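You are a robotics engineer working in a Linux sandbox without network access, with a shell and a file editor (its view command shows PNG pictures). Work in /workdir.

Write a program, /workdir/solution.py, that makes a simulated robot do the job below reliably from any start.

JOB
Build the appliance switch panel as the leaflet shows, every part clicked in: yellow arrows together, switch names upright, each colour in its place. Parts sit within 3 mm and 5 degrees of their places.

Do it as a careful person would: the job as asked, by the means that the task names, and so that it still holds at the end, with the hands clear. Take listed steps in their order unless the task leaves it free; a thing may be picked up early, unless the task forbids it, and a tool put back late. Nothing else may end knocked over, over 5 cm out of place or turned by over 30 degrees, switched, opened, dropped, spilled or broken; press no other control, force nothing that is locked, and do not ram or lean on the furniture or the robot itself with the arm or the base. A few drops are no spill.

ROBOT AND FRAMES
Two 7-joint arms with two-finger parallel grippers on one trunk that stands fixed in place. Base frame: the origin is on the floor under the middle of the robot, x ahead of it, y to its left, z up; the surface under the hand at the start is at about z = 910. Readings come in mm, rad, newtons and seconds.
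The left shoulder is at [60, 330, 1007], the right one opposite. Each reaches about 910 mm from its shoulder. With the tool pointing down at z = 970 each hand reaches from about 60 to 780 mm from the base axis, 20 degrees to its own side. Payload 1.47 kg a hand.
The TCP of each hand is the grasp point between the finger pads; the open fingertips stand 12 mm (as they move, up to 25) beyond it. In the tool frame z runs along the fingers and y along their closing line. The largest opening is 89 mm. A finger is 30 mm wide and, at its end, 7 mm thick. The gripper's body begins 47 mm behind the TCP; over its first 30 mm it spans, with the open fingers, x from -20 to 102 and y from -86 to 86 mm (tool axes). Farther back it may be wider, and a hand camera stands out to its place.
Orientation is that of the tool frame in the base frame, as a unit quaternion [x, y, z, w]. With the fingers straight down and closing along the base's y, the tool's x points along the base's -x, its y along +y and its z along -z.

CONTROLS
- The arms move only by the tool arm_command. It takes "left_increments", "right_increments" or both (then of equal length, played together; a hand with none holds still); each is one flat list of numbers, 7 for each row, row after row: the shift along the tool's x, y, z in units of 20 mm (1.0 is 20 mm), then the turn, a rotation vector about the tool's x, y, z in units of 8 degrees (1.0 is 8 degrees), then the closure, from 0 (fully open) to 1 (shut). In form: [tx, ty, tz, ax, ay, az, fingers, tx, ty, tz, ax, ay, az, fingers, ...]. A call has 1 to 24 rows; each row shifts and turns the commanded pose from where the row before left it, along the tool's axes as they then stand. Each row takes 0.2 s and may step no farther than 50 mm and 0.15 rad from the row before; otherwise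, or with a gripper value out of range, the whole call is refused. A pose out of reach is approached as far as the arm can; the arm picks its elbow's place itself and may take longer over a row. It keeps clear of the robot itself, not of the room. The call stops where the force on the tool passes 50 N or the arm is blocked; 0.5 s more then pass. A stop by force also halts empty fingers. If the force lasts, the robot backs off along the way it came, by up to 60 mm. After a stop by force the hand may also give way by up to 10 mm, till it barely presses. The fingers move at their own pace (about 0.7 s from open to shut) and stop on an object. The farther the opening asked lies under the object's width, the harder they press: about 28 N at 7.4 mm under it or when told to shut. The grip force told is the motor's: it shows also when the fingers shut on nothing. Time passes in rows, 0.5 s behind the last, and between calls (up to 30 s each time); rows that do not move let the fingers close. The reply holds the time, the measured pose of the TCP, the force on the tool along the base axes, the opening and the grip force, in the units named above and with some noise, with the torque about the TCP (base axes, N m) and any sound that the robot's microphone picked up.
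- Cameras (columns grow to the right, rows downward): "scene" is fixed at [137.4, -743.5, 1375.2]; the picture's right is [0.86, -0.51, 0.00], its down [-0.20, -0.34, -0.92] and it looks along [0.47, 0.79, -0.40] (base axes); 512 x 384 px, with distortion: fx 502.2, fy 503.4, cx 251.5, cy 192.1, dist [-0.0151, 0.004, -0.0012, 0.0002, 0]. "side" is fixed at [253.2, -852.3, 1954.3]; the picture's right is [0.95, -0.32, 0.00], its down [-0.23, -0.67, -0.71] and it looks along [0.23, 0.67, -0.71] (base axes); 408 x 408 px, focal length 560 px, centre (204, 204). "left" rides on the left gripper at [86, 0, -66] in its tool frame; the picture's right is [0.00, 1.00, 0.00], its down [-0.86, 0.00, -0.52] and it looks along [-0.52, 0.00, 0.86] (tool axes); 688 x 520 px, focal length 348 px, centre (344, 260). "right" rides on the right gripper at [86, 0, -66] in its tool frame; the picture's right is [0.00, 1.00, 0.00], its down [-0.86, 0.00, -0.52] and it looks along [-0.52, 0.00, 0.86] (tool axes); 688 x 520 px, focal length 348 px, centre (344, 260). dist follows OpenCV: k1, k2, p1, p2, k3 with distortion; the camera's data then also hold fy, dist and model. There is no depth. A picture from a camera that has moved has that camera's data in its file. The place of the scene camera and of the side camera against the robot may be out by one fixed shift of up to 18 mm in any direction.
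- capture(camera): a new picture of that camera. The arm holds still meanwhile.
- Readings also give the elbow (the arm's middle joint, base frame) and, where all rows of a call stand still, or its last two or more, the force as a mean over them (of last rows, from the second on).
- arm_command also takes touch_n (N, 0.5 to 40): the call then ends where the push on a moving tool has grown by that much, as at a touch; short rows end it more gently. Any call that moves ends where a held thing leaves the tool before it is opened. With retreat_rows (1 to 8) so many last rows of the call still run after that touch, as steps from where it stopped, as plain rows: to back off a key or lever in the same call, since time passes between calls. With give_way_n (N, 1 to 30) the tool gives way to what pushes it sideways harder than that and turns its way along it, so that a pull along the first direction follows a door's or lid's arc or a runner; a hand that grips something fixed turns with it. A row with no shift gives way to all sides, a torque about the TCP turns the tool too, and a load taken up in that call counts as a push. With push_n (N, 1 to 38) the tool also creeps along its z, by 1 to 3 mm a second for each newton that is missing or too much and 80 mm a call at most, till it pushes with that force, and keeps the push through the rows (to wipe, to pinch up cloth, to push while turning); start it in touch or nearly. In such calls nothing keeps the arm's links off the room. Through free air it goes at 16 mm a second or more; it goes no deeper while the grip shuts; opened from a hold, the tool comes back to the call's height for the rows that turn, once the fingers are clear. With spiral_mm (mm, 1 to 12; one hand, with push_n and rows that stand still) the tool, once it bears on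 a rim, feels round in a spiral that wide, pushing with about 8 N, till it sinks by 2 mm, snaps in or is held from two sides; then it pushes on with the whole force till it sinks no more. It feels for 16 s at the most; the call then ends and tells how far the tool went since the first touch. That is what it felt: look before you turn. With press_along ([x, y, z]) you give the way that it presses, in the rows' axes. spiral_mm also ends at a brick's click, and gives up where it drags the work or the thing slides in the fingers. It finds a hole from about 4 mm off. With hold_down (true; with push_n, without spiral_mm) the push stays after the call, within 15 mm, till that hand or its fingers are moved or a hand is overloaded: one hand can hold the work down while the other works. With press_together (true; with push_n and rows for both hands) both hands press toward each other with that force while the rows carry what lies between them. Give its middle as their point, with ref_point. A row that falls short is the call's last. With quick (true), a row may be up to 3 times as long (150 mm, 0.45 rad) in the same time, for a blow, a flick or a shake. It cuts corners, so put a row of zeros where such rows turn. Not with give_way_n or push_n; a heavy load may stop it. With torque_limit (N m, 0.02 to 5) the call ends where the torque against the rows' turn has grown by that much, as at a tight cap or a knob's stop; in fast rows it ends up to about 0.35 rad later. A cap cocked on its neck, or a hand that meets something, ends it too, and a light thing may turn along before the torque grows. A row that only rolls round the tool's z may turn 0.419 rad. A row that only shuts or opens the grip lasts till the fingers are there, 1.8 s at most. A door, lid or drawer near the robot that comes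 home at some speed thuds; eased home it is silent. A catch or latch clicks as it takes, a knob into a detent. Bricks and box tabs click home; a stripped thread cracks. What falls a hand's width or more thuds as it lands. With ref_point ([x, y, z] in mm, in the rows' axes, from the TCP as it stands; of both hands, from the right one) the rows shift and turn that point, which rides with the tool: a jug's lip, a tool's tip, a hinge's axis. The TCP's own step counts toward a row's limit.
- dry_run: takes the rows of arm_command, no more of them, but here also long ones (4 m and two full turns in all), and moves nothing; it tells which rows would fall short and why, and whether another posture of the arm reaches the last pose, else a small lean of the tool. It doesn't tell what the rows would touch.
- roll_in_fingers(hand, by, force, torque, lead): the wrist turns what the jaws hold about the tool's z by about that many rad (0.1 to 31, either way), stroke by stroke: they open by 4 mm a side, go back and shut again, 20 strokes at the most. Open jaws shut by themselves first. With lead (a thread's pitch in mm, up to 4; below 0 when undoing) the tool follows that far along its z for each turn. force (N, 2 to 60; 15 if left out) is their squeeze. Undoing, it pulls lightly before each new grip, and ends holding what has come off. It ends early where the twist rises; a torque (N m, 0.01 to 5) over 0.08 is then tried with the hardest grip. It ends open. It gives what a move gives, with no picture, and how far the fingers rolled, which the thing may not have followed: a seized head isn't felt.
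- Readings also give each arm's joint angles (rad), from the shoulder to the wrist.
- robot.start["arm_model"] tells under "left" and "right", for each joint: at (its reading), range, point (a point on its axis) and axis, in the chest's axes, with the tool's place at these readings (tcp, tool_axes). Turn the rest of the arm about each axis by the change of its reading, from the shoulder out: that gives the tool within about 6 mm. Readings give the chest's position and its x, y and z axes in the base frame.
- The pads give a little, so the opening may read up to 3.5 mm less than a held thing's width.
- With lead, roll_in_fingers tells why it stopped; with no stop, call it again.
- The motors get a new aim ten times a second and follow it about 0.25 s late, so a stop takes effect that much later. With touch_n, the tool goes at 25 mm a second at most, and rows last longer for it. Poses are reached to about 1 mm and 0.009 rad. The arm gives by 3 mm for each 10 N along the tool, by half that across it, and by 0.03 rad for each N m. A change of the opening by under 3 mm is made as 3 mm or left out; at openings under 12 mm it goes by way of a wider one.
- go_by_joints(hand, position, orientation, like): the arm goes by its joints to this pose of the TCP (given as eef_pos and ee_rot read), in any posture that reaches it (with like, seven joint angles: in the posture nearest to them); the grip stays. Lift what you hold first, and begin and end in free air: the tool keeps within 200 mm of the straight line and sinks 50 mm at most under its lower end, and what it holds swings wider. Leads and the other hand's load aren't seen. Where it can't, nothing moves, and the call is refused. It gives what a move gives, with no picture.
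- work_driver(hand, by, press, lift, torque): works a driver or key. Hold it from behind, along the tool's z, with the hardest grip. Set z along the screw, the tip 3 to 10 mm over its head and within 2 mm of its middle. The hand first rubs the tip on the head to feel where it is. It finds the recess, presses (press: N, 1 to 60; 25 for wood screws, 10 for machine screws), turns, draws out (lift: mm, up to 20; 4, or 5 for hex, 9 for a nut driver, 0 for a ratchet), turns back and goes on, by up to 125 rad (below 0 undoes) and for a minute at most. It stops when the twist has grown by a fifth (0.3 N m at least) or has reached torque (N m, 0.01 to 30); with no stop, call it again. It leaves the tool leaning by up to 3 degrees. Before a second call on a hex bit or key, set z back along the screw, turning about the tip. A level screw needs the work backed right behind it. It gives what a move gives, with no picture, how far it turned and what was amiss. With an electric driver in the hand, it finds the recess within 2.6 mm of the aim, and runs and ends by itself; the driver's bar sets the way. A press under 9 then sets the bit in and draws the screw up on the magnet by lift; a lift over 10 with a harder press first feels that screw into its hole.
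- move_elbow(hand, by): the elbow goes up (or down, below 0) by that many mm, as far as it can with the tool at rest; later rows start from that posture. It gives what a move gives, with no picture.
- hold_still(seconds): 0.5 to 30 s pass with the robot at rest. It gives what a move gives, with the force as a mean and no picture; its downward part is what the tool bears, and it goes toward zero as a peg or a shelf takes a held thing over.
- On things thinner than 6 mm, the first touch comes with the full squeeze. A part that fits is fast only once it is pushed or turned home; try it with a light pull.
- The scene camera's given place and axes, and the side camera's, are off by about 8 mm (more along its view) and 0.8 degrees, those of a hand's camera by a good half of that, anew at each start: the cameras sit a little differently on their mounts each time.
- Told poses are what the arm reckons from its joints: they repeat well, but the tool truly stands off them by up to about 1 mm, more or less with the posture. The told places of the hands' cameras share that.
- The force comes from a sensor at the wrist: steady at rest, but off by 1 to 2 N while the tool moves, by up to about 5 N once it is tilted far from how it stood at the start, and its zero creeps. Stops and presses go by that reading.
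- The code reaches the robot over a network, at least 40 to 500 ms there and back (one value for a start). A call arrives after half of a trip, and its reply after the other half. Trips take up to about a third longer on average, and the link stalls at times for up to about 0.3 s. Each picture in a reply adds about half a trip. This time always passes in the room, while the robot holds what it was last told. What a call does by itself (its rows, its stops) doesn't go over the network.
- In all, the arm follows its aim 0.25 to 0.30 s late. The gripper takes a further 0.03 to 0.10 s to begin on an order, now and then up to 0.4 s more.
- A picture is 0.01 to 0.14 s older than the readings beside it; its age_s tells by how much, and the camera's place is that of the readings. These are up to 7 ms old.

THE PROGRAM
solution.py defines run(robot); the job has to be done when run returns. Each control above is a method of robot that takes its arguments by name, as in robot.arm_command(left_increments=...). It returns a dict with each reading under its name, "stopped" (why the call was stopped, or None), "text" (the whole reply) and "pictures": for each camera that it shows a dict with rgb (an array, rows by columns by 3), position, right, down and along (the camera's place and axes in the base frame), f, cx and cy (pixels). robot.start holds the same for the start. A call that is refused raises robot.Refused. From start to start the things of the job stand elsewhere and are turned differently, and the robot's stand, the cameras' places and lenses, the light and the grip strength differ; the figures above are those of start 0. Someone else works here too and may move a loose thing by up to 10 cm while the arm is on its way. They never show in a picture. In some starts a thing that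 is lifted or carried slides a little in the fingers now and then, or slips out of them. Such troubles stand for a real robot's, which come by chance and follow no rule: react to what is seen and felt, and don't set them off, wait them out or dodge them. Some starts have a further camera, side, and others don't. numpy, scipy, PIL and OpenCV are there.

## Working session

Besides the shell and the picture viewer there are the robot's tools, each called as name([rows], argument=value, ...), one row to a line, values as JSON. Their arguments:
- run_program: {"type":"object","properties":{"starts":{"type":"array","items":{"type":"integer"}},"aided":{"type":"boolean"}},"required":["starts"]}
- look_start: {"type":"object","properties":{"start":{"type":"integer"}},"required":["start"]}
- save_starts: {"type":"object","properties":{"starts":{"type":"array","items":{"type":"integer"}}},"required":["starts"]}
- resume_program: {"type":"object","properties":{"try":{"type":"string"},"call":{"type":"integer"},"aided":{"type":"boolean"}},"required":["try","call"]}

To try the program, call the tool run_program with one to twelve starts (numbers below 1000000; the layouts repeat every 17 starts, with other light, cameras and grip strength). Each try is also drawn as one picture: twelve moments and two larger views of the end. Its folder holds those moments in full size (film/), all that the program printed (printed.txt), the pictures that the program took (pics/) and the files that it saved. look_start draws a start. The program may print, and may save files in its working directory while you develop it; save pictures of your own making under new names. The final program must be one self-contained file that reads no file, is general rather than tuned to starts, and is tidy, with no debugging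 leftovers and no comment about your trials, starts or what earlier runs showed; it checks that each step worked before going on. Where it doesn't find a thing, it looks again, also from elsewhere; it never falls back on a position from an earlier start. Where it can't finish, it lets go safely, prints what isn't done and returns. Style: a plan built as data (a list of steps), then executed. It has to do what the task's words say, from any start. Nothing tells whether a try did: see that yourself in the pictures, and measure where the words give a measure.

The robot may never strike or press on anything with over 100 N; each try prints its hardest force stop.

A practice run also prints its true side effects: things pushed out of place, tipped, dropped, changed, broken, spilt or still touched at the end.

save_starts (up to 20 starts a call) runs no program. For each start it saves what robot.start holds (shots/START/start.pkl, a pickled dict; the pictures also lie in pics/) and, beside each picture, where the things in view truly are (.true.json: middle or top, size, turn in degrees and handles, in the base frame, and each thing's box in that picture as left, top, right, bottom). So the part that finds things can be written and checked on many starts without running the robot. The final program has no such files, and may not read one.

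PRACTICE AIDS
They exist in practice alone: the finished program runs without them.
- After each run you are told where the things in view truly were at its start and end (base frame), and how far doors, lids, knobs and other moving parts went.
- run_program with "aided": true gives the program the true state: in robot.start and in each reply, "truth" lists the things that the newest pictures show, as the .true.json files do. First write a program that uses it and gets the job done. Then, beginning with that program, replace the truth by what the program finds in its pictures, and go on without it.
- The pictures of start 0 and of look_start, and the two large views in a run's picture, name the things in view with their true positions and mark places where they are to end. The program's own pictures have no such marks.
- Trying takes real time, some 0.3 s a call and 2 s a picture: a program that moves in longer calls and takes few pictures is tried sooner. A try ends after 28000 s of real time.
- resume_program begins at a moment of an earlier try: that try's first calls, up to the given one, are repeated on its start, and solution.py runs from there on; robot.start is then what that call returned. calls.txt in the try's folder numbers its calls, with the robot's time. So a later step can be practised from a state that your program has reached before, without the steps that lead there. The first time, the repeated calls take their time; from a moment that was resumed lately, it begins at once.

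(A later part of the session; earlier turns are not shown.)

```bash
cd /workdir; sed -n 1,300p src/p4.py
```

```text
# ------------------------------------------------------------------------------------ the robot

WIDE_OPEN = 89.0


class Setback(Exception):
    """Something is not as expected, so that the table has to be looked over again."""


class Rig:
    """The robot, of which one arm works while the other rests."""

    def __init__(self, robot):
        self.robot, self.readings, self.arm = robot, robot.start, ARMS[1]
        self.cameras = {arm: Camera() for arm in ARMS}
        self.asked = {arm: WIDE_OPEN for arm in ARMS}
        self.load = None   # what the fingers hold, with its pose in the tool's frame
        self.clicks = 0

    def read(self, name):
        return np.array(self.readings[f"{self.arm.name}_{name}"], float)

    @property
    def tool(self):
        return pose(Rotation.from_quat(self.read("ee_rot")).as_matrix(), self.read("eef_pos"))

    def call(self, control, **arguments):
        try:
            reply = getattr(self.robot, control)(**arguments)
        except self.robot.Refused as refusal:
            raise Setback(f"{control} was refused: {refusal}") from None
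        self.clicks += any(line.startswith("heard") and "snap" in line for line in reply["text"].splitlines())
        self.readings = {**self.readings, **reply}
        if self.load and self.read("opening") < 7:
            self.load = None
            raise Setback("the part slipped out of the fingers")
        return reply

    def rows(self, steps, **guards):
        """Runs steps given in the tool's axes, in mm and rad; tells whether they all ran."""
        closure = np.full((len(steps), 1), 1 - self.asked[self.arm] / WIDE_OPEN)
        rows = np.c_[steps / np.repeat([20, np.radians(8)], 3), closure]
        return not self.call("arm_command", **{self.arm.name + "_increments": rows.ravel().tolist()}, **guards)["stopped"]

    def line(self, target, step=20, **guards):
        gap = difference(target, self.tool)
        count = int(np.clip(max(length(gap[:3]) / step, length(gap[3:]) / 0.1) + 1, 1, 24))
        way = nudged(self.tool, gap * np.linspace(0, 1, count + 1)[:, None])
        return self.rows(np.array([difference(at, np.eye(4)) for at in inverse(way[:-1]) @ way[1:]]), **guards)

    def settle(self, target, within=0.4):
        """Goes to a pose nearby, and makes up for what the arm falls short of it."""
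        for _ in range(4):
            gap = difference(target, self.tool)
            if length(gap[:3]) > within or length(gap[3:]) > within / 60:
                self.line(target, 10)

    def feel(self, target, force, within):
        """Goes toward a pose until something is touched; tells whether that was close to the pose."""
        for _ in range(2):
            if self.line(target, 2.5, touch_n=force) or length(target[:3, 3] - self.tool[:3, 3]) < within:
                return True
        return False

    def rise(self, height):
        self.line(shift(z=height) @ self.tool, 15)

    def push(self, force, way, count, sideways=np.zeros(3), **guards):
        """Presses along a direction for so many rows, shifting sideways meanwhile."""
        back = self.tool[:3, :3].T
        steps = np.tile(np.r_[back @ sideways / count, 0, 0, 0], (count, 1))
        self.rows(steps, push_n=force, press_along=(back @ way).tolist(), **guards)

    def ease(self, way):
        """Takes the force off after a push."""
        for _ in range(3):
            self.push(1, way, 6)
            if abs(dot(self.read("force"), way)) < 4:
                break

    def fingers(self, opening):
        if opening != self.asked[self.arm]:
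            self.asked[self.arm] = opening
            self.load = None if opening else self.load
            self.rows(np.zeros((2, 6)))

    def travel(self, target, things):
        """Goes by the joints to a pose in free air, on a way that keeps clear of the things."""
        angles, strain = self.arm.postures(target[None])
        route = strain[0] < np.inf and joint_route(self.arm, self.read("joint angles"), angles[0],
                                                   float(self.read("opening")), things, self.load)
        if not route:
            raise Setback("there is no free way for the arm")
        for start, end in zip(route, route[1:]):
            for angles in np.linspace(start, end, 2 + int(np.abs(end - start)[:6].max() / 1.0))[1:]:
                at = self.arm.links(angles)[2]
                if self.call("go_by_joints", hand=self.arm.name, position=at[:3, 3].tolist(), like=angles.tolist(),
                             orientation=Rotation.from_matrix(at[:3, :3]).as_quat().tolist())["stopped"]:
                    raise Setback("the arm was stopped on its way")

    def use(self, arm, things):
        if arm is not self.arm:
            self.travel(self.arm.rest, things)
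            self.arm = arm

    def look(self):
        picture = self.call("capture", camera=self.arm.name)["pictures"][self.arm.name]
        return View(picture, self.cameras[self.arm], self.tool, float(self.read("opening")))


# ------------------------------------------------------------------------------------ the table

# Where the left camera surveys from: its place, and the hand's turn and tilt. The right one mirrors it.
SURVEY = [(420, 200, 1210, 180, 31), (560, 420, 1190, 180, 31), (730, 420, 1190, 180, 31), (730, 230, 1190, 180, 31),
          (730, 40, 1190, 180, 31), (560, 40, 1190, 180, 31), (560, 230, 1190, 180, 31), (540, 290, 1170, 270, 8),
          (540, 100, 1170, 90, 8), (520, 150, 1220, 10, -22)]
UNEXPLORED = Thing(Shape([block((330, 900), 700, (0, 120)), block((800, 1100), 700, (0, 280))], ring(1, 1, 0), 1),
                   shift(z=TABLE))
USUAL_HEIGHTS = {FRAME: TABLE + 28, PLATE: TABLE + 33}
BOARD_PLACES = {FRAME: (-210, -40), PLATE: (215, -40)}


def heading(at):
    return np.degrees(np.arctan2(at[1, 0], at[0, 0]))


def level(at, height):
    return shift(*at[:2, 3], height) @ turn(Z, heading(at))


class Scene:
    """What is known about the things on the table."""

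    def __init__(self, rig):
        self.rig = rig
        self.panel = None   # the box with all that is clicked into it
        self.fixtures, self.loose, self.spots = [], [], []

    def things(self, but=None):
        if self.panel is None:
            return [TABLE_TOP, UNEXPLORED]
        return [TABLE_TOP, self.panel, *self.fixtures, *(part for part in self.loose if part is not but)]

    def cover(self, but=None):
        """The things that may hide another one."""
        return [self.panel, *(part for part in self.loose if part is not but)]

    def survey(self, wanted):
        """Looks the table over and finds the panel and the parts of the wanted shapes."""
        rig, views = self.rig, []
        aside = shift(*RANDOM.uniform(-25, 5, 2)) if rig.cameras[rig.arm].wood_tint is not None else np.eye(4)
        for arm in sorted(ARMS, key=lambda arm: arm is not rig.arm):
            rig.use(arm, self.things())
            rig.fingers(WIDE_OPEN)
            for x, y, z, yaw, tilt in SURVEY:
                lens = aside @ shift(x, y * arm.side, z) @ turn(Z, yaw * arm.side) @ turn(Y, tilt) @ DOWNWARD
                rig.travel(lens @ shift(*-LENS[:3, 3]), self.things())
                views.append(rig.look())
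            learn_wood(rig.cameras[arm], views[-len(SURVEY):])
        self.interpret(views, wanted)

    def interpret(self, views, wanted):
        panel, sheets = self.find_panel_and_sheets(views, [shape for shape in (FRAME, PLATE) if shape in wanted])
        if not self.fixtures:
            self.fixtures = [self.find_board(views, sheets, panel), self.find_leaflet(views, panel)]
        known, middle = [panel, self.fixtures[1], *sheets], self.fixtures[0].pose[1, 3]
        area = (270, 860), (middle - 570, middle + 620)
        for shape in (MODULE, CARRIER):
            known += find_parts(shape, wanted.count(shape), views, known, area)
        self.panel, self.loose = panel, known[2:]
        for part in self.loose[len(sheets):]:
            self.read_name(part, views)
        spots = grid((315, 345, 375), np.arange(-360, 361, 40), (TABLE,))
        bare = foreignness(views, [], (spots[:, None] + grid((-30, 0, 30), (-30, 0, 30), (0,))).reshape(-1, 3))
        self.spots = spots[bare.reshape(len(spots), -1).mean(1) < -0.2]

    def find_panel_and_sheets(self, views, shapes):
        """Finds the large things; the first time, that also shows how the cameras sit on their mounts."""
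        overhead = [view for view in views if view.told[2, 2] < -0.98 and view.told[0, 3] < 650]
        if self.panel is None:
            panel = find_large(BOX, overhead, shift(z=TABLE + 94), np.arange(0, 90, 6))
            face_arrow(panel, views, [0, 90, 180, 270])
        else:
            area = [(place - 120, place + 120) for place in self.panel.pose[:2, 3]]
            stance = pose(self.panel.pose[:3, :3], (0, 0, self.panel.pose[2, 3]))
            panel = find_large(self.panel.shape, overhead, stance, np.arange(-30, 31, 5), area, 6)
        sheets = [find_large(shape, overhead, shift(z=USUAL_HEIGHTS[shape]), np.arange(0, 180, 6)) for shape in shapes]
        for sheet in sheets:
            sheet.pose = level(sheet.pose, USUAL_HEIGHTS[sheet.shape])
        beliefs = [stiffness(5, 3)] + [stiffness((5, 5, 0.5), (0.2, 0.2, 3))] * len(sheets)
        align([panel, *sheets], views, beliefs, (14, 12, 10, 8, 6, 4, 3, 3),
              cameras=list(self.rig.cameras.values()) if self.panel is None else [])
        for view in views:
            view.maps.clear()
        if agreement(panel, views) < 0.6:
            raise Setback("the box is not seen clearly")
        for sheet in sheets:
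            for height in (None, TABLE + 24, TABLE + 12, TABLE + 40, panel.pose[2, 3] + 12):
                if height and agreement(sheet, views, [panel]) < 0.7:
                    trial = find_large(sheet.shape, overhead, shift(z=height), np.arange(0, 180, 6), leans=6)
                    align([trial], views, [stiffness(8, 8)], (8, 6, 4, 3, 3), [panel])
                    sheet.pose = max(sheet, trial, key=lambda one: agreement(one, views, [panel])).pose
            sheet.name = "grid frame" if sheet.shape is FRAME else "face plate"
        return panel, [sheet for sheet in sheets if agreement(sheet, views, [panel]) > 0.55]

    @staticmethod
    def find_board(views, sheets, panel):
        """The parts board, starting from the frame and the plate that lie on its rails."""
        if not sheets:
            raise Setback("the parts board is not seen")
        trials = []
        for sheet in sheets:
            at = level(sheet.pose, TABLE + 9) @ turn(Z, 180 * (sheet.pose[0, 1] < 0))
            trials.append(Thing(BOARD, at @ shift(*np.negative(BOARD_PLACES[sheet.shape]))))
            align(trials[-1:], views, [stiffness((1, 1, 0.1), (0.01, 0.01, 0.3))], (4, 3), [panel, *sheets])
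        return max(trials, key=lambda trial: agreement(trial, views, [panel, *sheets], 2))

    @staticmethod
    def find_leaflet(views, panel):
        facing = [view for view in views if view.told[0, 3] > 650 or view.told[0, 2] > 0.3]
        leaflet = find_large(LEAFLET, facing, shift(z=TABLE) @ turn(X, 63.3), np.arange(-110, -69, 2),
                             ((700, 950), (-300, 300)), 6)
        align([leaflet], facing, [stiffness((10, 10, 0.5), (0.5, 0.5, 3))], (12, 8, 5, 3), [panel])
        return leaflet

    def read_name(self, part, views):
        """Reads from the pictures which part it is and which way round; tells whether they show it well."""
        if part.shape is FRAME:
            return face_arrow(part, views, [0, 180], [self.panel])
        reader = {MODULE: read_face, CARRIER: read_colour}.get(part.shape)
        return reader is None or reader(part, views, self.cover(part))

    def look_at(self, thing, point, distance):
        """Takes a close picture of a thing: of its front if that is still unread, and from a new side."""
        rig = self.rig
        tools, sights = viewpoints(point, distance, self.things(thing))
        costs = crowding(tools, WIDE_OPEN, [thing], 18) + 0.6 * (1 - sights[:, 2]) + RANDOM.uniform(0, 0.1, len(tools))
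        costs += 1.5 * (not thing.sure) * (1 - np.minimum(sights @ thing.pose[:3, 2], 0.8))
        for view in thing.views:
            costs += 6 * np.maximum(sights @ unit(view.pose[:3, 3] - point) - 0.65, 0)
        turning = 0.08 * (3 - np.einsum("nij,ij->n", tools[:, :3, :3], rig.tool[:3, :3]))
        costs = np.array([costs + effort(arm, tools, 30, self.things()) + (turning if arm is rig.arm else 0.45)
                          for arm in ARMS])
        if not np.isfinite(costs).any():
            raise Setback("there is no place to look from")
        arm, best = np.unravel_index(costs.argmin(), costs.shape)
        rig.use(ARMS[arm], self.things())
        rig.travel(tools[best], self.things())
        rig.fingers(WIDE_OPEN)
        thing.views.append(rig.look())

    def inspect(self, part):
        """Measures where a part lies, and reads its name, in close pictures from two sides."""
        small, cover = part.shape in SIDE_GRIPS, self.cover(part)
        while len(part.views) < 2:
            self.look_at(part, part.middle, 165 if small else 230)
        align([part], part.views, [stiffness(2, 4) if small else stiffness(2, 1)], (6, 4, 3, 2), cover)
        if small:
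            found = find_small(part.shape, part.views, near(part.middle, 12), cover)[0]
            if agreement(found, part.views, cover) > agreement(part, part.views, cover) + 0.04:
                part.sure &= dot(found.pose[:3, 2], part.pose[:3, 2]) > 0.9
                part.pose = found.pose @ turn(Z, 180 * (dot(found.pose[:3, 1], part.pose[:3, 1]) < 0))
        if agreement(part, part.views, cover) < 0.6:
            raise Setback(f"the {part.name or 'part'} is not where it was")
        part.sure |= self.read_name(part, part.views)

    def inspect_box(self):
        """Measures the empty box and reads its arrow in close pictures."""
        box = self.panel
        while len(box.views) < 2 or not box.sure:
            if len(box.views) > 4:
                raise Setback("the box's arrow is not seen")
            self.look_at(box, box.pose[:3, 3], 210)
            align([box], box.views, [stiffness(2, 1)], (6, 4, 3, 2))
            box.sure = face_arrow(box, box.views, [0, 90, 180, 270])
        if agreement(box, box.views) < 0.6:
            raise Setback("the box is not where it was")

    def free_places(self, part, attitudes):
        """Poses in which a part can be set down on the bare table, and a cost for each."""
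        room = gaps(pose(place=self.spots), np.array([block(1, 1, (5, 6))]), self.things(part)[1:], 150).min(1)
        costs = np.maximum(110 - room, 0) / 60 + np.abs(np.abs(self.spots[:, 1]) - 160) / 600
        costs[room < 45] = np.inf
        chosen = []
        while len(chosen) < 5 and np.isfinite(costs).any():
            chosen.append((self.spots[costs.argmin()], costs.min()))
            costs[length(self.spots - chosen[-1][0]) < 100] = np.inf
        if not chosen:
            raise Setback("there is no free place on the table")
        spots, costs = map(np.array, zip(*chosen))
        poses = resting(part.shape, chain(turn(Z, np.arange(0, 360, 20)), attitudes))
        return chain(pose(place=spots), poses), np.repeat(costs, len(poses))


# -------------------------------------------------------------------------------------- the job

@dataclass
class Step:
```

```bash
cd /workdir; sed -n 300,600p src/p4.py; cat dbg.py
```

```text
class Step:
    name: str
    shape: Shape
    seat: tuple   # where the part's front ends up, from the middle of the box's rim
    snug: int = 0   # the way along x to the wall or the neighbour that a module is lined up against

    @property
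    def yaws(self):
        """The ways round that the part may go in."""
        return [0] if self.shape is FRAME or "switch" in self.name else [0, 180]


PLAN = [
    Step("grid frame", FRAME, (0, 0, 0)),
    Step("red switch", MODULE, (-25, 33, 11), -1),
    Step("blue switch", MODULE, (0, 33, 11), -1),
    Step("black switch", MODULE, (25, 33, 11)),
    Step("fuse module", MODULE, (-25, -33, 11), -1),
    Step("fuse module", MODULE, (0, -33, 11), -1),
    Step("fuse module", MODULE, (25, -33, 11)),
    Step("face plate", PLATE, (0, 0, 10)),
    Step("brown fuse carrier", CARRIER, (-25, -33, 22)),
    Step("black fuse carrier", CARRIER, (0, -33, 22)),
    Step("red fuse carrier", CARRIER, (25, -33, 22)),
]

# How far above its seat a part enters its opening, and how far above it is clear of its neighbours.
ENTRY = {FRAME: 5, MODULE: 26, PLATE: 11, CARRIER: 14}
CLEAR = {FRAME: 5, MODULE: 37, PLATE: 15, CARRIER: 14}
HOVER = 20
STANDING, LYING = np.eye(4)[None], turn(Y, [90, -90])
MOST_SETBACKS, MOST_ROUNDS = 8, 30


class Builder:
    def __init__(self, robot):
        self.rig = Rig(robot)
        self.scene = Scene(self.rig)
        self.undone = list(PLAN)
        self.origin = None   # where the part in the hand was picked up, and with which grips

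    def work(self):
        """Takes the steps of the plan in their order, and looks again after each setback."""
        for _ in range(MOST_SETBACKS + 1):
            try:
                self.let_go()
                self.scene.survey([step.shape for step in self.undone])
                while self.undone:
                    self.install(self.undone[0])
                break
            except Setback as setback:
                print(f"Setback at the {self.undone[0].name}: {setback}.")
        try:
            self.let_go()
            self.rig.travel(self.rig.arm.rest, self.scene.things())
        except Setback as setback:
            print(f"The hand did not get to its rest: {setback}.")

    def install(self, step):
        """Brings one part to its seat, by way of the table if it has to be gripped anew."""
        for _ in range(MOST_ROUNDS):
            if step is not self.undone[0] if self.undone else True:
                return
            if step.shape is FRAME:
                self.scene.inspect_box()
            part = self.likeliest(step)
            if len(part.views) < 2:
                self.scene.inspect(part)
                continue
            part, move, homing = self.next_move(part, step)
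            if not self.pick(part, move):
                self.done(part, step)
            elif homing:
                self.insert(part, step, move)
            else:
                self.set_down(part, move.target)
        raise Setback("it does not go in")

    def done(self, part, step):
        self.scene.loose.remove(part)
        self.scene.panel.shape = joined(self.scene.panel.shape, part.shape, np.array(step.seat))
        self.undone.remove(step)
        print(f"The {step.name} is clicked in.")

    def likeliest(self, step):
        """The loose part that is most likely to be the one that a step needs."""
        parts = [part for part in self.scene.loose if part.shape is step.shape and (part.name == step.name or not part.sure)]
        if not parts:
            raise Setback("the part is not to be seen")
        return max(parts, key=lambda part: (part.name == step.name, not part.name, round(part.pose[2, 2]), -part.middle[0]))

    def next_move(self, part, step):
        """The best move for a part: home, else upright onto the table, else down on its side in a handier
        way, else that of a neighbour out of the way. Gives the part moved, the move and whether it goes home."""
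        scene = self.scene
        things = scene.things(part)
        seats = scene.panel.pose @ shift(*step.seat) @ turn(Z, step.yaws)

        def home(at):
            return moves(at, seats, HOME_GRIPS[part.shape], things, CLEAR[part.shape] + HOVER, homing=True)

        def onto_table(one, at, attitudes, sorts=5):
            places, costs = scene.free_places(one, attitudes)
            for grips in SIDE_GRIPS.get(one.shape, [])[:sorts]:
                found = moves(at, places, grips, scene.things(one), target_costs=costs)
                if found:
                    return found
            return []

        def best(found, onward, count):
            totals = {}
            for move in found:
                if len(totals) < count and tuple(move.target.ravel().round()) not in totals:
                    then = onward(move.target)
                    totals[tuple(move.target.ravel().round())] = move.cost + (then[0].cost if then else np.inf), move
            total, move = min(totals.values(), key=lambda pair: pair[0], default=(np.inf, None))
            return move if total < np.inf else None

        found = home(part.pose) if part.sure and part.pose[2, 2] > 0.8 else []
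        if found:
            return part, found[0], True
        if part.shape in SIDE_GRIPS:
            move = best(onto_table(part, part.pose, STANDING, 3), home, 16)
            if not move:
                found = onto_table(part, part.pose, LYING)
                move = best(found[::len(found) // 40 + 1], lambda at: onto_table(part, at, STANDING, 1), 12)
            if move:
                return part, move, False
        for other in sorted(scene.loose, key=lambda other: length(other.middle - part.middle))[1:4]:
            if other.shape in SIDE_GRIPS:
                scene.inspect(other)
                found = onto_table(other, other.pose, STANDING, 1) or onto_table(other, other.pose, LYING)
                if found:
                    return other, found[0], False
        raise Setback("no grip on the part is free")

    def pick(self, part, move):
        """Grips a part and lifts it. Gives False if it turns out to be fast in the panel."""
        rig, scene = self.rig, self.scene
        rig.use(move.arm, scene.things())
        rig.fingers(move.grips.opening)
        rig.travel(shift(z=PICK_LIFT) @ part.pose @ move.grip, scene.things())
        view, cover = rig.look(), scene.cover(part)
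        belief = stiffness(1, 2) if part.shape in SIDE_GRIPS else stiffness(1, 0.5)
        align([part], [*part.views, view], [belief], (4, 3, 2), cover)
        if agreement(part, [view], cover, 2.5) < 0.45:
            raise Setback("the part is no longer there")
        tool, part.views = part.pose @ move.grip, []
        rig.settle(shift(z=PICK_LIFT - 10) @ tool, 1)
        if not rig.feel(tool, 6, 1.5):
            raise Setback("the fingers met something")
        rig.settle(tool, 0.7)
        rig.fingers(0)
        if abs(rig.read("opening") - move.grips.width) > 5:
            rig.fingers(move.grips.opening)
            raise Setback("the fingers did not close on the part")
        rig.load, self.origin = Thing(part.shape, inverse(move.grip)), (part, part.pose, move.grips)
        if length(part.middle[:2] - scene.panel.pose[:2, 3]) < 50 and not rig.feel(shift(z=8) @ tool, 5, 3):
            rig.line(tool)
            rig.fingers(move.grips.opening)
            rig.rise(PICK_LIFT)
            return False
        rig.rise(PICK_LIFT)
        return True

    def check_hold(self, view):
        """Finds how the part sits in the fingers now; gives it as a thing in the room."""
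        load, tool = self.rig.load, self.rig.tool
        small = load.shape in SIDE_GRIPS
        pads = shift(z=fingertip(view.opening) - 5)
        slides = chain(tool @ pads, pose(place=grid(np.arange(-9, 10, 1.5), (0,), np.arange(-6, 10, 1.5))),
                       turn(Y, np.arange(-30, 31, 5) * (1 if small else 0.5)), inverse(pads) @ load.pose)
        starts = distinct(load.shape, slides, likeness(load.shape, slides, [view], 5), 4, 2.5)
        trials = [Thing(load.shape, at) for at in (tool @ load.pose, *starts)]
        for trial in trials:
            align([trial], [view], [stiffness((1, 0.4, 0.5), (0.5, 1.5, 0.5), tool[:3, :3])], (4, 3, 2))
        scores = [agreement(trial, [view]) + 0.12 * (trial is trials[0]) for trial in trials]
        held = trials[np.argmax(scores)]
        load.pose = inverse(tool) @ held.pose
        return held

    def set_down(self, part, target):
        """Sets the part in the hand down at a pose, lets go and takes a picture of it."""
        rig, things, grips = self.rig, self.scene.things(part), self.origin[2]
        planned = target @ inverse(rig.load.pose)
        rig.travel(shift(z=PICK_LIFT) @ planned, things)
        self.check_hold(rig.look())
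        tool = target @ inverse(rig.load.pose)
        if not np.isfinite(crowding(tool[None], grips.width, things, 0) + effort(rig.arm, tool[None], 0, things))[0]:
            lowest = [carry(at, part.shape.corners)[:, 2].min() for at in (target, planned @ rig.load.pose)]
            tool = shift(z=lowest[0] - lowest[1]) @ planned
        rig.line(shift(z=6) @ tool, 10)
        rig.feel(shift(z=-3) @ tool, 2.5, 4.5)
        part.pose = rig.tool @ rig.load.pose
        rig.fingers(grips.opening)
        rig.rise(PICK_LIFT)
        part.views = [rig.look()]

    def insert(self, part, step, move):
        """Sets the part in the hand into its seat and presses it home."""
        rig, panel, shape = self.rig, self.scene.panel, part.shape
        seat = inverse(panel.pose) @ move.target

        def tool_at(height, aside=0):
            return panel.pose @ shift(aside, 0, height) @ seat @ inverse(rig.load.pose)

        def height():
            return (inverse(panel.pose @ seat) @ rig.tool @ rig.load.pose)[2, 3]

        rig.travel(tool_at(CLEAR[shape] + HOVER), self.scene.things(part))
        clicks = rig.clicks
        for _ in range(3):
            view = rig.look()
            held = self.check_hold(view)
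            align([panel], [view], [stiffness((1, 1, 0.3), (0.15, 0.15, 0.5))], (5, 4, 3, 2), [held])
            if agreement(panel, [view], [held], 2) < 0.4:
                raise Setback("the panel is not where it was")
            down = -panel.pose[:3, 2]
            rig.settle(tool_at(CLEAR[shape] + 4, -1.0 * step.snug))
            rig.push(6, down, min(CLEAR[shape] // 2 + 7, 24))
            if height() > ENTRY[shape] - 2.8 and rig.clicks == clicks:
                rig.push(10, down, 2, spiral_mm=4)
            if height() < ENTRY[shape] - 2 or rig.clicks > clicks:
                break
            rig.ease(down)
            rig.line(tool_at(CLEAR[shape] + HOVER), 10)
        else:
            raise Setback("the part does not find its opening")
        if shape is not PLATE and rig.clicks == clicks:
            rig.push(8, down, 8, 1.8 * step.snug * panel.pose[:3, 0])
            for force in (15, 22, 28, 33):
                if rig.clicks == clicks and height() > -2.5:
                    rig.push(force, down, 6)
        rig.ease(down)
        part.pose = rig.tool @ rig.load.pose
        rig.fingers(move.grips.width + 7)
        rig.rise(30)
        if rig.clicks > clicks or self.press(part, step):
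            self.done(part, step)

    def press(self, part, step):
        """Presses a part that lies in its seat with the tips of the closed fingers; tells whether it clicked."""
        rig, panel = self.rig, self.scene.panel
        spot = panel.pose @ shift(*step.seat) @ shift(y=12.5 * ("switch" in step.name))
        leans = np.array([0, -10, 10, -20, 20])
        tools = chain(spot, turn(Y, leans), turn(Z, [0, 180]), DOWNWARD, shift(z=-fingertip(0)))
        tools[:, 2, 3] += np.repeat(15 * np.sin(np.radians(np.abs(leans))), 2)
        turning = 0.1 * (3 - np.einsum("nij,ij->n", tools[:, :3, :3], rig.tool[:3, :3]))
        tool = tools[np.argmin(effort(rig.arm, tools, 35, [TABLE_TOP]) + np.repeat(np.abs(leans), 2) / 10 + turning)]
        down, clicks = -panel.pose[:3, 2], rig.clicks
        rig.fingers(0)
        rig.travel(shift(z=35) @ tool, self.scene.things())
        rig.settle(shift(z=16) @ tool, 0.8)
        for force, count in ((8, 12), (18, 5), (27, 5), (33, 5), (38, 8)):
            if rig.clicks == clicks:
                rig.push(force, down, count)
        rig.ease(down)
        rig.rise(35)
        part.pose = panel.pose @ shift(*step.seat) @ shift(z=1.5)
        return rig.clicks > clicks

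    def let_go(self):
        """Puts back what the hand holds, and lifts the hand clear."""
        rig = self.rig
        if rig.tool[2, 3] < TABLE + 190:
            rig.rise(40)
        if rig.load:
            self.set_down(*self.origin[:2])


def run(robot):
    builder = Builder(robot)
    builder.work()
    if builder.undone:
        print("Not done: " + ", ".join(step.name for step in builder.undone) + ".")
    else:
        print("The panel is built.")


# ======================= debug harness (not part of the final file)
import time as _t, pickle as _pk, traceback as _tb
np.set_printoptions(precision=1, suppress=True, linewidth=220)
_T0=_t.time(); _N=[0,0]; _TRUTH={}; _PICS=[]; _LOG=open('dbg.txt','w'); _print=print
def _p(*a):
    _print('%4.0f'%(_t.time()-_T0),*a,file=_LOG,flush=True)
def print(*a): _p('#####',*a); _print('[%d]'%_N[0],*a)
_call=Rig.call
def _c(self,control,**k):
    _N[0]+=1; r=None
    try:
        r=_call(self,control,**k); return r
    finally:
        R=self.readings; h=self.arm.name
        if control=='capture' and r:
            self._truth=r.get('truth') or []
        else:
            ex={a:b for a,b in k.items() if a in('touch_n','push_n','spiral_mm')}
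            n=len(k.get(h+'_increments',[]))//7
            notes=[x[:70] for x in R['text'].split('\n') if x.startswith(('heard','the ')) ]
            _p('    c%d'%_N[0],h[0],control[:3],n or '',ex or '',np.array(R[h+'_eef_pos']),'F',np.array(R[h+'_force']),'o',R[h+'_opening'],(R['stopped'] or '')[18:90],notes or '',
               ('dq %.2f'%np.abs(np.array(R[h+'_joint angles'])-k['like']).max()) if 'like' in k else '')
Rig.call=_c
_look=Rig.look
def _l(self):
    v=_look(self); v.n=_N[1]; _N[1]+=1; v.truth=self._truth; v.hand=self.arm.name
    _PICS.append(dict(n=v.n,hand=v.hand,jpg=cv2.imencode('.png',v.rgb)[1] if 0 else None,told=v.told,tool=v.tool,opening=v.opening,truth=v.truth,call=_N[0]))
    _p('    c%d'%_N[0],'PIC',v.n); return v
Rig.look=_l
def _err(t,views):
    tr=[x for v in views[-1:] for x in v.truth]
    if not tr: return ''
    key={FRAME:'grid',PLATE:'plate',MODULE:'module',CARRIER:'carrier'}.get(t.shape,'back box')
    tr=[x for x in tr if key in x['name']]
    if not tr: return ''
    mid=t.middle if key!='back box' else carry(t.pose,np.array([[0,0,-42.5]]))[0]
    x=min(tr,key=lambda x:length(mid-x['centre']))
    return 'TRUE %s d%s tilt %.0f/%s yaw %.1f/%s'%(x['name'],mid+t.pose[:3,2]*2*('switch' in x['name'])-x['centre'],np.degrees(np.arccos(min(t.pose[2,2],1))),x['tilt'],heading(t.pose),x['yaw'])
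def _ov(tag,v,things):
    im=v.rgb.copy()
    for t,col in zip(things,((0,255,0),(255,0,255),(0,200,255))*9):
        P=carry(t.pose,t.shape.points); ok=~v.hidden(P,things)
        for q in v.project(P)[ok]: cv2.circle(im,(int(q[0]*8),int(q[1]*8)),7,col,-1,cv2.LINE_AA,3)
    cv2.putText(im,'%d %s'%(v.n,tag),(4,16),0,.55,(0,255,0),2); cv2.imwrite('ov_%03d_%s.jpg'%(v.n,tag),im[...,::-1],[1,88])
def _wrap(cls,name,after=None):
    f=getattr(cls,name)
    def g(self,*a,**k):
        _p(name,*[x.name for x in a if isinstance(x,(Thing,Step))]); r=None
        try: r=f(self,*a,**k); return r
        finally:
            if after:
                try: after(self,r,*a)
                except Exception: _p(_tb.format_exc())
    setattr(cls,name,g)
def _a_int(s,r,views,w):
    _p('  mounts',[difference(c.mount,np.eye(4))*(1,1,1,57,57,57) for c in s.rig.cameras.values()],'spots',len(s.spots))
    _STATE.append(([c.mount for c in s.rig.cameras.values()],[(c.wood_tint,c.wood_light) for c in s.rig.cameras.values()]))
    if s.panel:
        class V: truth=[x for v in views for x in v.truth]
        for t in [s.panel]+s.loose+s.fixtures: _p('  ',t.name,t.middle,'%.0f'%heading(t.pose),'%.2f'%agreement(t,best_views(views,t.middle,[]) or views,[o for o in s.cover(t) if o is not t]),_err(t,[V]) if t not in s.fixtures else '')
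        for v in views[5:7]+views[15:17]: _ov('survey',v,[s.panel]+s.loose+s.fixtures)
_STATE=[]
_wrap(Scene,'interpret',_a_int)
def _a_ins(s,r,t):
    _p('  ->',t.name,t.sure,t.middle,'z',np.round(t.pose[:3,2],2).tolist(),'agr',np.array([agreement(t,[v],s.cover(t)) for v in t.views])*100,_err(t,t.views))
    for v in t.views[:2]: _ov('insp',v,[t])
_wrap(Scene,'inspect',_a_ins)
_ib=Scene.inspect_box
def _ib2(s):
    n=len(s.panel.views); _ib(s); t=s.panel
    if len(t.views)>n:
        _p('  box',t.pose[:3,3],'agr',np.array([agreement(t,[v]) for v in t.views])*100,_err(t,t.views))
        for v in t.views: _ov('box',v,[t])
Scene.inspect_box=_ib2
def _a_nm(s,r,*a):
    if r:
        part,m,h=r; A=part.pose@m.grip; B=m.target@m.grip
        _p('  MOVE',part.name,'HOME' if h else 'up' if m.target[2,2]>.9 else 'lying',m.arm.name,'cost %.1f'%m.cost,'w',m.grips.width,m.grips.opening,'tilt %.0f -> %.0f'%tuple(np.degrees(np.arccos(-T[2,2]))*np.sign(T[2,0]+1e-6) for T in(A,B)),m.target[:3,3])
_wrap(Builder,'next_move',_a_nm)
for _n in('pick','set_down','insert','press'): _wrap(Builder,_n)
_ch=Builder.check_hold
def _ch2(s,v):
    old=s.rig.load.pose; t=_ch(s,v); d=difference(s.rig.load.pose,old)*(1,1,1,57,57,57)
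    _p('  hold',d,'agr %.2f'%agreement(t,[v]),_err(t,[v])); _ov('hold',v,[t,s.scene.panel]); return t
Builder.check_hold=_ch2
_al=align
def align(things,views,beliefs,reaches=(4,3,2),others=(),cameras=()):
    import sys; fn=sys._getframe(1).f_code.co_name; old=things[0].pose
    _al(things,views,beliefs,reaches,others,cameras)
    if fn in('pick','insert','aim'):
        t=things[0]; _p('  align',fn,difference(t.pose,old)*(1,1,1,57,57,57),'agr %.2f'%agreement(t,views[-1:],others,2.5 if fn=='pick' else 2),_err(t,views))
        _ov(fn,views[-1],[t]+(list(others) if fn!='pick' else []))
_run=run
def run(robot):
    try: _run(robot)
    except Exception: print(_tb.format_exc())
    _pk.dump((_PICS,_STATE),open('pics.pkl','wb')); _print('calls',_N,'real %.0f'%(_t.time()-_T0))
```

```bash
cd /workdir; cat src/p2.py
```

```text
# --------------------------------------------------------------------------------------- seeing

RANDOM = np.random.default_rng(0)
TURNS = 8   # directions that edges are sorted into


class Camera:
    """What is learned about one hand's camera: how it sits on its mount, and how wood looks in it."""

    def __init__(self):
        self.mount = np.eye(4)
        self.wood_tint = self.wood_light = None


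class View:
    """One picture, with maps of its edges and of what is not wood."""

    def __init__(self, picture, camera, tool, opening):
        self.camera, self.tool, self.opening = camera, tool, opening
        axes = np.array([picture["right"], picture["down"], picture["along"]], float).T
        self.told = pose(Rotation.from_matrix(axes).as_matrix(), picture["position"])
        self.focal, self.centre = picture["f"], np.array([picture["cx"], picture["cy"]]) - 0.5
        self.rgb = np.asarray(picture["rgb"])
        self.maps = {}

    @property
    def pose(self):
        return self.told @ self.camera.mount

    def project(self, points):
        local = carry(inverse(self.pose), points)
        return self.centre + self.focal * local[..., :2] / np.maximum(local[..., 2:], 1)

    def sample(self, values, points):
        """A map's values at points of the room; zero outside the picture and on the fingers."""
        values = self.map(values) if isinstance(values, str) else values
        pixels = np.clip(np.rint(self.project(points)), 0, np.array(values.shape[1::-1]) - 1).astype(int)
        return values[pixels[..., 1], pixels[..., 0]]

    def map(self, name, *arguments):
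        key = (name, *arguments)
        if key not in self.maps:
            self.maps[key] = getattr(self, "_" + name)(*arguments)
        return self.maps[key]

    def _clear(self):
        clear = np.zeros(self.rgb.shape[:2], np.uint8)
        clear[3:-26, 3:-3] = 1
        for points in corners(finger_blocks(self.opening)):
            cv2.fillConvexPoly(clear, cv2.convexHull(self.project(carry(self.tool, points)).astype(np.int32)), 0)
        return cv2.erode(clear, np.ones((7, 7), np.uint8))

    def _shade(self):
        return np.log(cv2.GaussianBlur(self.rgb.astype(np.float32), (0, 0), 0.7) + 25)

    def _light(self):
        return (self.map("shade")[..., 1] - self.camera.wood_light) * self.map("clear")

    def _yellow(self):
        return np.clip(self.tint()[..., 1] - self.camera.wood_tint[1] - 0.2, 0, 0.5) * self.map("clear")

    def tint(self):
        """The logarithms of red over green and of green over blue."""
        logs = np.log(cv2.GaussianBlur(self.rgb.astype(np.float32), (0, 0), 1.2) + 6)
        return logs[..., :2] - logs[..., 1:]

    def _foreign(self):
        """From -1 on wood to 1 on what is greyer or redder than wood."""
        tint = self.tint() - self.camera.wood_tint
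        grey = (-tint[..., 0] - tint[..., 1] - 0.27) / 0.09
        red = (tint[..., 0] - 0.6 * tint[..., 1] - 0.09) / 0.05
        return (np.clip(np.maximum(grey, red), -1, 1) * self.map("clear")).astype(np.float16)

    def _edges(self, spread):
        """For each direction, how clear an edge runs within so many pixels, in hundredths."""
        across, down = (cv2.Sobel(self.map("shade"), -1, *order, scale=1 / 8) for order in ((1, 0), (0, 1)))
        xx, xy, yy = (cv2.GaussianBlur(np.einsum("ijk,ijk->ij", a, b), (0, 0), 0.8)
                      for a, b in ((across, across), (across, down), (down, down)))
        disc = cv2.getStructuringElement(cv2.MORPH_ELLIPSE, (spread // 2 * 2 + 1,) * 2)
        maps = []
        for angle in np.arange(TURNS) * 2 * np.pi / TURNS:
            lean = (yy - xx) * np.float32(np.cos(angle)) - 2 * xy * np.float32(np.sin(angle))
            strength = np.maximum(lean - 0.45 * (xx + yy), 0)
            strength = cv2.dilate(np.sqrt(strength / (strength + 0.006)), disc)
            strength = cv2.GaussianBlur(strength, (0, 0), max(spread / 2.5, 0.3))
            maps.append(((strength - 0.3) * 100 * self.map("clear")).astype(np.int8))
        return np.array(maps)

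    def hidden(self, points, things):
        """Which points of the room are out of the picture, or behind the fingers or the things."""
        hidden = self.sample("clear", points) == 0
        for thing in things:
            back = inverse(thing.pose)
            hidden |= blocked(carry(back, points), carry(back, self.pose[None, :3, 3]), thing.shape.blocks)
        return hidden


def learn_wood(camera, views):
    """Takes the middling tint of the warm-coloured pixels for that of wood."""
    tints = np.concatenate([view.tint()[:320:4, ::4].reshape(-1, 2) for view in views])
    warmth = tints.sum(1)
    warm = warmth > np.percentile(warmth, 75) - 0.25
    camera.wood_tint = np.median(tints[warm], 0)
    camera.wood_light = np.median(np.concatenate([view.map("shade")[:320:4, ::4, 1].ravel() for view in views])[warm])


def likeness(shape, poses, views, spread=None):
    """How well the pictures bear out each pose of a shape: by its faces, and by its edges too
    where a spread in pixels is given. One is about the most that a full view adds."""
    total = np.zeros(len(poses))
    for view, first in product(views, range(0, len(poses), 4000)):
        at = poses[first:first + 4000]
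        eye = carry(inverse(at), view.pose[None, :3, 3])[:, 0] - shape.middle
        edges, spots, contrasts = (seen[(eye @ SIGHT_LINES.T).argmax(1)] for seen in shape.seen_from)
        score = 0.5 * dot(view.sample("foreign", carry(at, shape.spots)), spots * 1.0) / len(shape.spots)
        if shape.tone:
            score += 0.5 * shape.tone * np.clip(view.sample("light", carry(at, shape.spots)), -0.5, 0.5).mean(1)
        if len(shape.contrasts):
            light, dark = (carry(at, shape.contrasts[:, i]) for i in (0, 1))
            step = np.clip((view.sample("light", light) - view.sample("light", dark)) / 0.5, -1, 1)
            score += 0.7 * dot(step, contrasts * view.sample("clear", light)) / len(shape.contrasts)
        if spread is not None:
            score += 2.5 * dot(edge_strengths(shape, at, view, spread), edges) / len(shape.points)
        total[first:first + 4000] += score
    return total


def edge_strengths(shape, poses, view, spread):
    local = (inverse(view.pose) @ poses).astype(np.float32)
    x, y, z = np.moveaxis(local[:, :3, :3] @ shape.points.T.astype(np.float32) + local[:, :3, 3:], 1, 0)
    dx, dy, dz = np.moveaxis(local[:, :3, :3] @ shape.tangents.T.astype(np.float32), 1, 0)
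    x, y = x / np.maximum(z, 1), y / np.maximum(z, 1)
    direction = np.rint(np.arctan2(dy - y * dz, dx - x * dz) * (TURNS / np.pi)).astype(int) % TURNS
    maps = view.map("edges", spread)
    column = np.clip(x * view.focal + view.centre[0] + 0.5, 0, maps.shape[2] - 1).astype(int)
    row = np.clip(y * view.focal + view.centre[1] + 0.5, 0, maps.shape[1] - 1).astype(int)
    return maps[direction, row, column] / 100


def distinct(shape, poses, scores, count, apart):
    """The best poses that differ from each other, half turns about z counting as the same."""
    marks, chosen = carry(poses, shape.corners[[0, 7]]), []
    twins = carry(poses, shape.corners[[0, 7]] * (-1, -1, 1))
    scores = scores.copy()
    while len(chosen) < count and scores.max() > -np.inf:
        chosen.append(scores.argmax())
        for other in (marks, twins):
            scores[length(other - marks[chosen[-1]]).max(1) < apart] = -np.inf
    return poses[chosen]


def climb(shape, poses, views, spread, shifts, turns, rounds=4, tries=40):
    """Improves each pose by random steps of shrinking size; gives the poses and their scores."""
    centre = pose(place=shape.middle)
    for size in np.geomspace(1, 0.4, rounds):
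        steps = RANDOM.normal(size=(len(poses), tries, 6)) * np.r_[shifts, np.radians(turns)] * size
        steps[:, 0] = 0
        trials = nudged(poses[:, None] @ centre, steps) @ inverse(centre)
        scores = likeness(shape, trials.reshape(-1, 4, 4), views, spread).reshape(len(poses), tries)
        poses = trials[np.arange(len(poses)), scores.argmax(1)]
    return poses, scores.max(1)


def edge_offsets(thing, view, reach, others):
    """Seeks each edge point that shows within reach pixels across its edge.

    Gives how far off the edge lies, and how that changes with the thing's pose and the camera's.
    Points for which no edge is found get an offset that is not a number.
    """
    points = carry(thing.pose, thing.shape.points)
    shown = ~view.hidden(points, [thing, *others]) & (points[:, 2] > TABLE - 3)
    points, tangents = points[shown], thing.shape.tangents[shown] @ thing.pose[:3, :3].T
    if not len(points):
        return np.zeros(0), np.zeros((0, 6)), np.zeros((0, 6))
    pixels = view.project(points)
    along = unit(view.project(points + 0.1 * tangents) - pixels)
    across = along[:, ::-1] * (1, -1)
    steps = np.arange(-reach - 1, reach + 1.1, 0.5)
    line = pixels[:, None] + across[:, None] * steps[:, None]
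    profile = sum(cv2.remap(view.map("shade"), (line + side * along[:, None]).astype(np.float32), None,
                            cv2.INTER_LINEAR) for side in (-2, 0, 2)) / 3
    slope = length(profile[:, 2:] - profile[:, :-2])
    before, here, after = slope[:, :-2], slope[:, 1:-1], slope[:, 2:]
    steps = steps[2:-2]
    merit = (here >= after) * (here > before) * np.minimum(here, 0.2) * np.exp(-2 * (steps / reach) ** 2)
    best = np.arange(len(points)), merit.argmax(1)
    between = 0.25 * (before - after)[best] / np.minimum((before - 2 * here + after)[best], -1e-6)
    offsets = np.where(merit[best] > 0.022, steps[best[1]] + np.clip(between, -0.5, 0.5), np.nan)

    local = carry(inverse(view.pose), points)
    in_camera = np.c_[across, -dot(across, local[:, :2]) / local[:, 2]] * view.focal / local[:, 2:]
    in_room = in_camera @ view.pose[:3, :3].T
    return (offsets, np.c_[in_room, np.cross(points - thing.pose[:3, 3], in_room)],
            -np.c_[in_camera, np.cross(local, in_camera)])


def stiffness(shifts, turns, axes=np.eye(3)):
    """The weight of a belief that a pose is right within so many mm and degrees along the axes."""
    both = np.kron(np.eye(2), axes)
    return both @ np.diag(1 / np.r_[np.ones(3) * shifts, np.radians(np.ones(3) * turns)] ** 2) @ both.T


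def align(things, views, beliefs, reaches=(4, 3, 2), others=(), cameras=()):
    """Fits the poses of the things, and the mounts of the given cameras, to the edges in the views."""
    believed = [thing.pose for thing in things]
    size = 6 * (len(things) + len(cameras))
    for reach in reaches:
        offsets, slopes = [], []
        for (i, thing), view in product(enumerate(things), views):
            found, by_pose, by_mount = edge_offsets(thing, view, reach, [*others, *things[:i], *things[i + 1:]])
            slope = np.zeros((len(found), size // 6, 6))
            slope[:, i] = by_pose
            if view.camera in cameras:
                slope[:, len(things) + cameras.index(view.camera)] = by_mount
            offsets.append(found[np.isfinite(found)])
            slopes.append(slope[np.isfinite(found)].reshape(-1, size))
        offsets, slopes = np.concatenate(offsets), np.concatenate(slopes)
        weight, pull, step = np.zeros((size, size)), np.zeros(size), np.zeros(size)
        priors = [(belief, difference(old, thing.pose)) for thing, old, belief in zip(things, believed, beliefs)]
        priors += [(stiffness(4, 0.5), difference(np.eye(4), camera.mount)) for camera in cameras]
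        for i, (belief, gap) in enumerate(priors):
            weight[6 * i:6 * i + 6, 6 * i:6 * i + 6], pull[6 * i:6 * i + 6] = belief, belief @ gap
        for tolerance in np.geomspace(reach / 2, max(0.6, reach / 6), 5):
            trusted = slopes.T / (1 + ((offsets - slopes @ step) / tolerance) ** 2)
            step = np.linalg.solve(weight + trusted @ slopes, pull + trusted @ offsets)
        for thing, change in zip(things, step.reshape(-1, 6)):
            thing.pose = nudged(thing.pose, change)
        for camera, change in zip(cameras, step.reshape(-1, 6)[len(things):]):
            camera.mount = camera.mount @ nudged(np.eye(4), change)


def agreement(thing, views, others=(), within=1.5):
    """The share of the thing's edge points in sight that lie on an edge of the pictures."""
    offsets = np.concatenate([edge_offsets(thing, view, 3, others)[0] for view in views])
    return np.sum(np.abs(offsets) < within) / max(len(offsets), 15)


def find_large(shape, views, stance, yaws, area=((330, 800), (-520, 560)), step=8, leans=0.3):
    """Finds a large thing anywhere in an area, given its height and tilt as a pose."""
    places = grid(*(np.arange(low, high + 1, step) for low, high in area), (0,))
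    rough = chain(pose(place=places), turn(Z, yaws[::5]), stance)
    cover = sum(view.sample("foreign", carry(rough, shape.spots)).astype(np.float32) for view in views)
    cover = np.clip(cover, -1, 1).mean(1).reshape(len(places), -1).max(1)
    seeds = chain(pose(place=places[np.argsort(-cover)[:max(len(places) // 12, 600)]]), turn(Z, yaws), stance)
    best = distinct(shape, seeds, likeness(shape, seeds, views, 10), 12, 20)
    best, scores = climb(shape, best, views, 5, (3, 3, 1.5 + leans / 2), (leans, leans, 2))
    return Thing(shape, best[scores.argmax()])


def face_arrow(thing, views, yaws, others=()):
    """Turns the thing's pose so that y points along its yellow arrow; False if none shows."""
    options = thing.pose @ turn(Z, yaws)
    yellow = np.zeros(len(options))
    for view, (i, option) in product(views, enumerate(options)):
        spots = carry(option, thing.shape.arrows)
        yellow[i] += np.sum(view.sample("yellow", spots) * ~view.hidden(spots, [thing, *others]))
    thing.pose = options[yellow.argmax()]
    return yellow.max() > 0.5 + 2 * np.sort(yellow)[-2]


def unexplained(view, things):
    """The view's map of what is not wood, with the known things blanked out."""
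    known = np.zeros(view.rgb.shape[:2], np.uint8)
    for thing in things:
        for points in carry(thing.pose, corners(thing.shape.blocks)):
            cv2.fillConvexPoly(known, cv2.convexHull(view.project(points).astype(np.int32)), 1)
    return view.map("foreign") * (cv2.dilate(known, np.ones((7, 7), np.uint8)) == 0).astype(np.float32)


def foreignness(views, things, places):
    """From -1 where the views agree on wood to 1 where they agree on something unknown."""
    values = np.array([view.sample(unexplained(view, things), places) for view in views])
    return values.sum(0) / (np.count_nonzero(values, 0) + 1)


def blobs(views, things, area, heights, step=3):
    """Places at which something unknown seems to lie, the surest first."""
    ranges = [np.arange(low, high + 1, step) for low, high in area] + [TABLE + np.array(heights)]
    sure = foreignness(views, things, grid(*ranges)).reshape([len(r) for r in ranges])
    sure = cv2.GaussianBlur(sure, (0, 0), 1.3).max(-1)
    sure -= np.maximum(cv2.erode(cv2.blur(sure, (5, 5)), np.ones((19, 19), np.uint8)), -0.4)
    places, merit = grid(*ranges[:2], (TABLE + 12,)), cv2.GaussianBlur(sure, (0, 0), 1).ravel()
    found = []
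    while merit.max() > 0.45 and len(found) < 24:
        found.append(places[merit.argmax()])
        merit[length(places - found[-1]) < 22] = 0
    return found


LEANS = np.concatenate([turn(Y, [0, -15, 15]), turn(X, [-18, 18])])
RESTS = np.concatenate([chain(turn(Z, np.arange(0, 360, 15)), LEANS, turn(Y, 90)),
                        chain(turn(Z, np.arange(0, 360, 15)), turn(X, 90)),
                        chain(turn(Z, np.arange(0, 180, 15)), turn(X, [0, 180]))])


def resting(shape, attitudes):
    """Poses in which the shape rests on the plane z = 0, with its middle over the origin."""
    poses = attitudes @ pose(place=-shape.middle)
    poses[..., 2, 3] -= carry(poses, shape.corners)[..., 2].min(-1)
    return poses


def best_views(views, point, things, count=5):
    """The nearest views that show a point and its surroundings."""
    around = point + grid((-12, 12), (-12, 12), (10,))
    clear = [view for view in views if view.hidden(around, things).sum() <= 1]
    return sorted(clear, key=lambda view: length(view.pose[:3, 3] - point))[:count]


def find_small(shape, views, places, others):
    """The likeliest pose of a small part that rests at one of the places, and its score."""
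    spread = int(np.clip(np.median([5 * view.focal / length(view.pose[:3, 3] - places[0]) for view in views]), 7, 11))
    seeds = chain(pose(place=places), resting(shape, RESTS))
    best = distinct(shape, seeds, likeness(shape, seeds, views, spread | 1), 30, 8)
    best, scores = climb(shape, best, views, 5, (2, 2, 2), (5, 5, 5))
    best, scores = climb(shape, distinct(shape, best, scores, 10, 4), views, 3, (1, 1, 1), (3, 3, 3))
    trials = [Thing(shape, at) for at in distinct(shape, best, scores, 4, 3)]
    for trial in trials:
        align([trial], views, [stiffness(3, 8)], (3, 2, 2), others)
    scores = likeness(shape, np.array([trial.pose for trial in trials]), views, 2) / len(views)
    return trials[scores.argmax()], scores.max()


def near(place, reach=6):
    """Places on the table and on the parts board around a place."""
    steps = np.arange(-reach, reach + 1, 6)
    return grid(place[0] + steps, place[1] + steps, (TABLE, TABLE + 9))


def find_parts(shape, count, views, known, area):
    """Up to so many small parts of a shape, which lie on the table or on the board."""
    found, heights = [], (8, 17) if shape is CARRIER else (14, 23, 36)
    for _ in range(2):
        trials = []
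        for place in blobs(views, known + found, area, heights) if len(found) < count else []:
            shown = best_views(views, place, known + found)
            if len(shown) > 1:
                trials.append(find_small(shape, shown, near(place), known + found))
        for trial, score in sorted(trials, key=lambda pair: -pair[1]):
            if score > 0.6 and len(found) < count and all(length(trial.middle - old.middle) > 17 for old in found):
                found.append(trial)
    return found


FACE = grid(np.arange(-10.5, 11, 1.5), np.arange(-17.25, 18, 1.5), (0,))


def painted(*patches):
    """Red over green, green over blue and lightness on a module's face, against its white."""
    colours = np.zeros((len(FACE), 3))
    for x, y, colour in patches:
        colours[(np.abs(FACE[:, 0]) < x) & (y[0] < FACE[:, 1]) & (FACE[:, 1] < y[1])] = colour
    return colours


ROCKERS = {"red": (1.0, 0.1, -1.1), "blue": (-0.45, -0.45, -0.6), "black": (0, 0, -1.1)}
FACES = {colour + " switch": painted((8.2, (-14.2, 5.8), paint), (9, (7.5, 12), (0, 0, -0.3)),
                                     (4, (14, 17), (0.5, 0.6, -0.4))) for colour, paint in ROCKERS.items()}
FACES["fuse module"] = painted((5.6, (-11.5, 11.5), (0, 0, -1.1)))
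CARRIER_REDS = {"black fuse carrier": 0.16, "brown fuse carrier": 0.39, "red fuse carrier": 0.74}


def read_face(module, views, others):
    """Names a module by its face and turns its pose so that y points to the lamp, if views show it."""
    options = [(name, module.pose @ turn(Z, yaw)) for name in FACES for yaw in (0, 180)]
    misfits, weight = np.zeros(len(options)), 0
    for view in views:
        sight = view.pose[:3, 3] - module.pose[:3, 3]
        pixels = (dot(unit(sight), module.pose[:3, 2]) - 0.2) * (view.focal / length(sight)) ** 2
        if pixels > 0 and view.hidden(carry(module.pose, FACE), others).mean() < 0.1:
            colours, weight = np.dstack([view.tint(), view.map("shade")[..., 1]]), weight + pixels
            for i, (name, at) in enumerate(options):
                gaps = view.sample(colours, carry(at, FACE)) - FACES[name]
                misfits[i] += pixels * np.mean(np.abs(gaps - np.median(gaps, 0)) * (1, 1, 0.6))
    name, at = options[misfits.argmin()]
    if weight > 0.7:
        module.name, module.pose = name, at
    return weight > 2


def read_colour(carrier, views, others):
    """Names a fuse carrier by its colour."""
    spots, reds = carry(carrier.pose, CARRIER.spots), []
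    for view in views:
        tints = view.sample(view.tint() - view.camera.wood_tint, spots[~view.hidden(spots, [carrier, *others])])
        reds += list(tints[:, 0] + 0.26)
    if len(reds) > 8:
        carrier.name = min(CARRIER_REDS, key=lambda name: abs(CARRIER_REDS[name] - np.median(reds)))
    return len(reds) > 8
```

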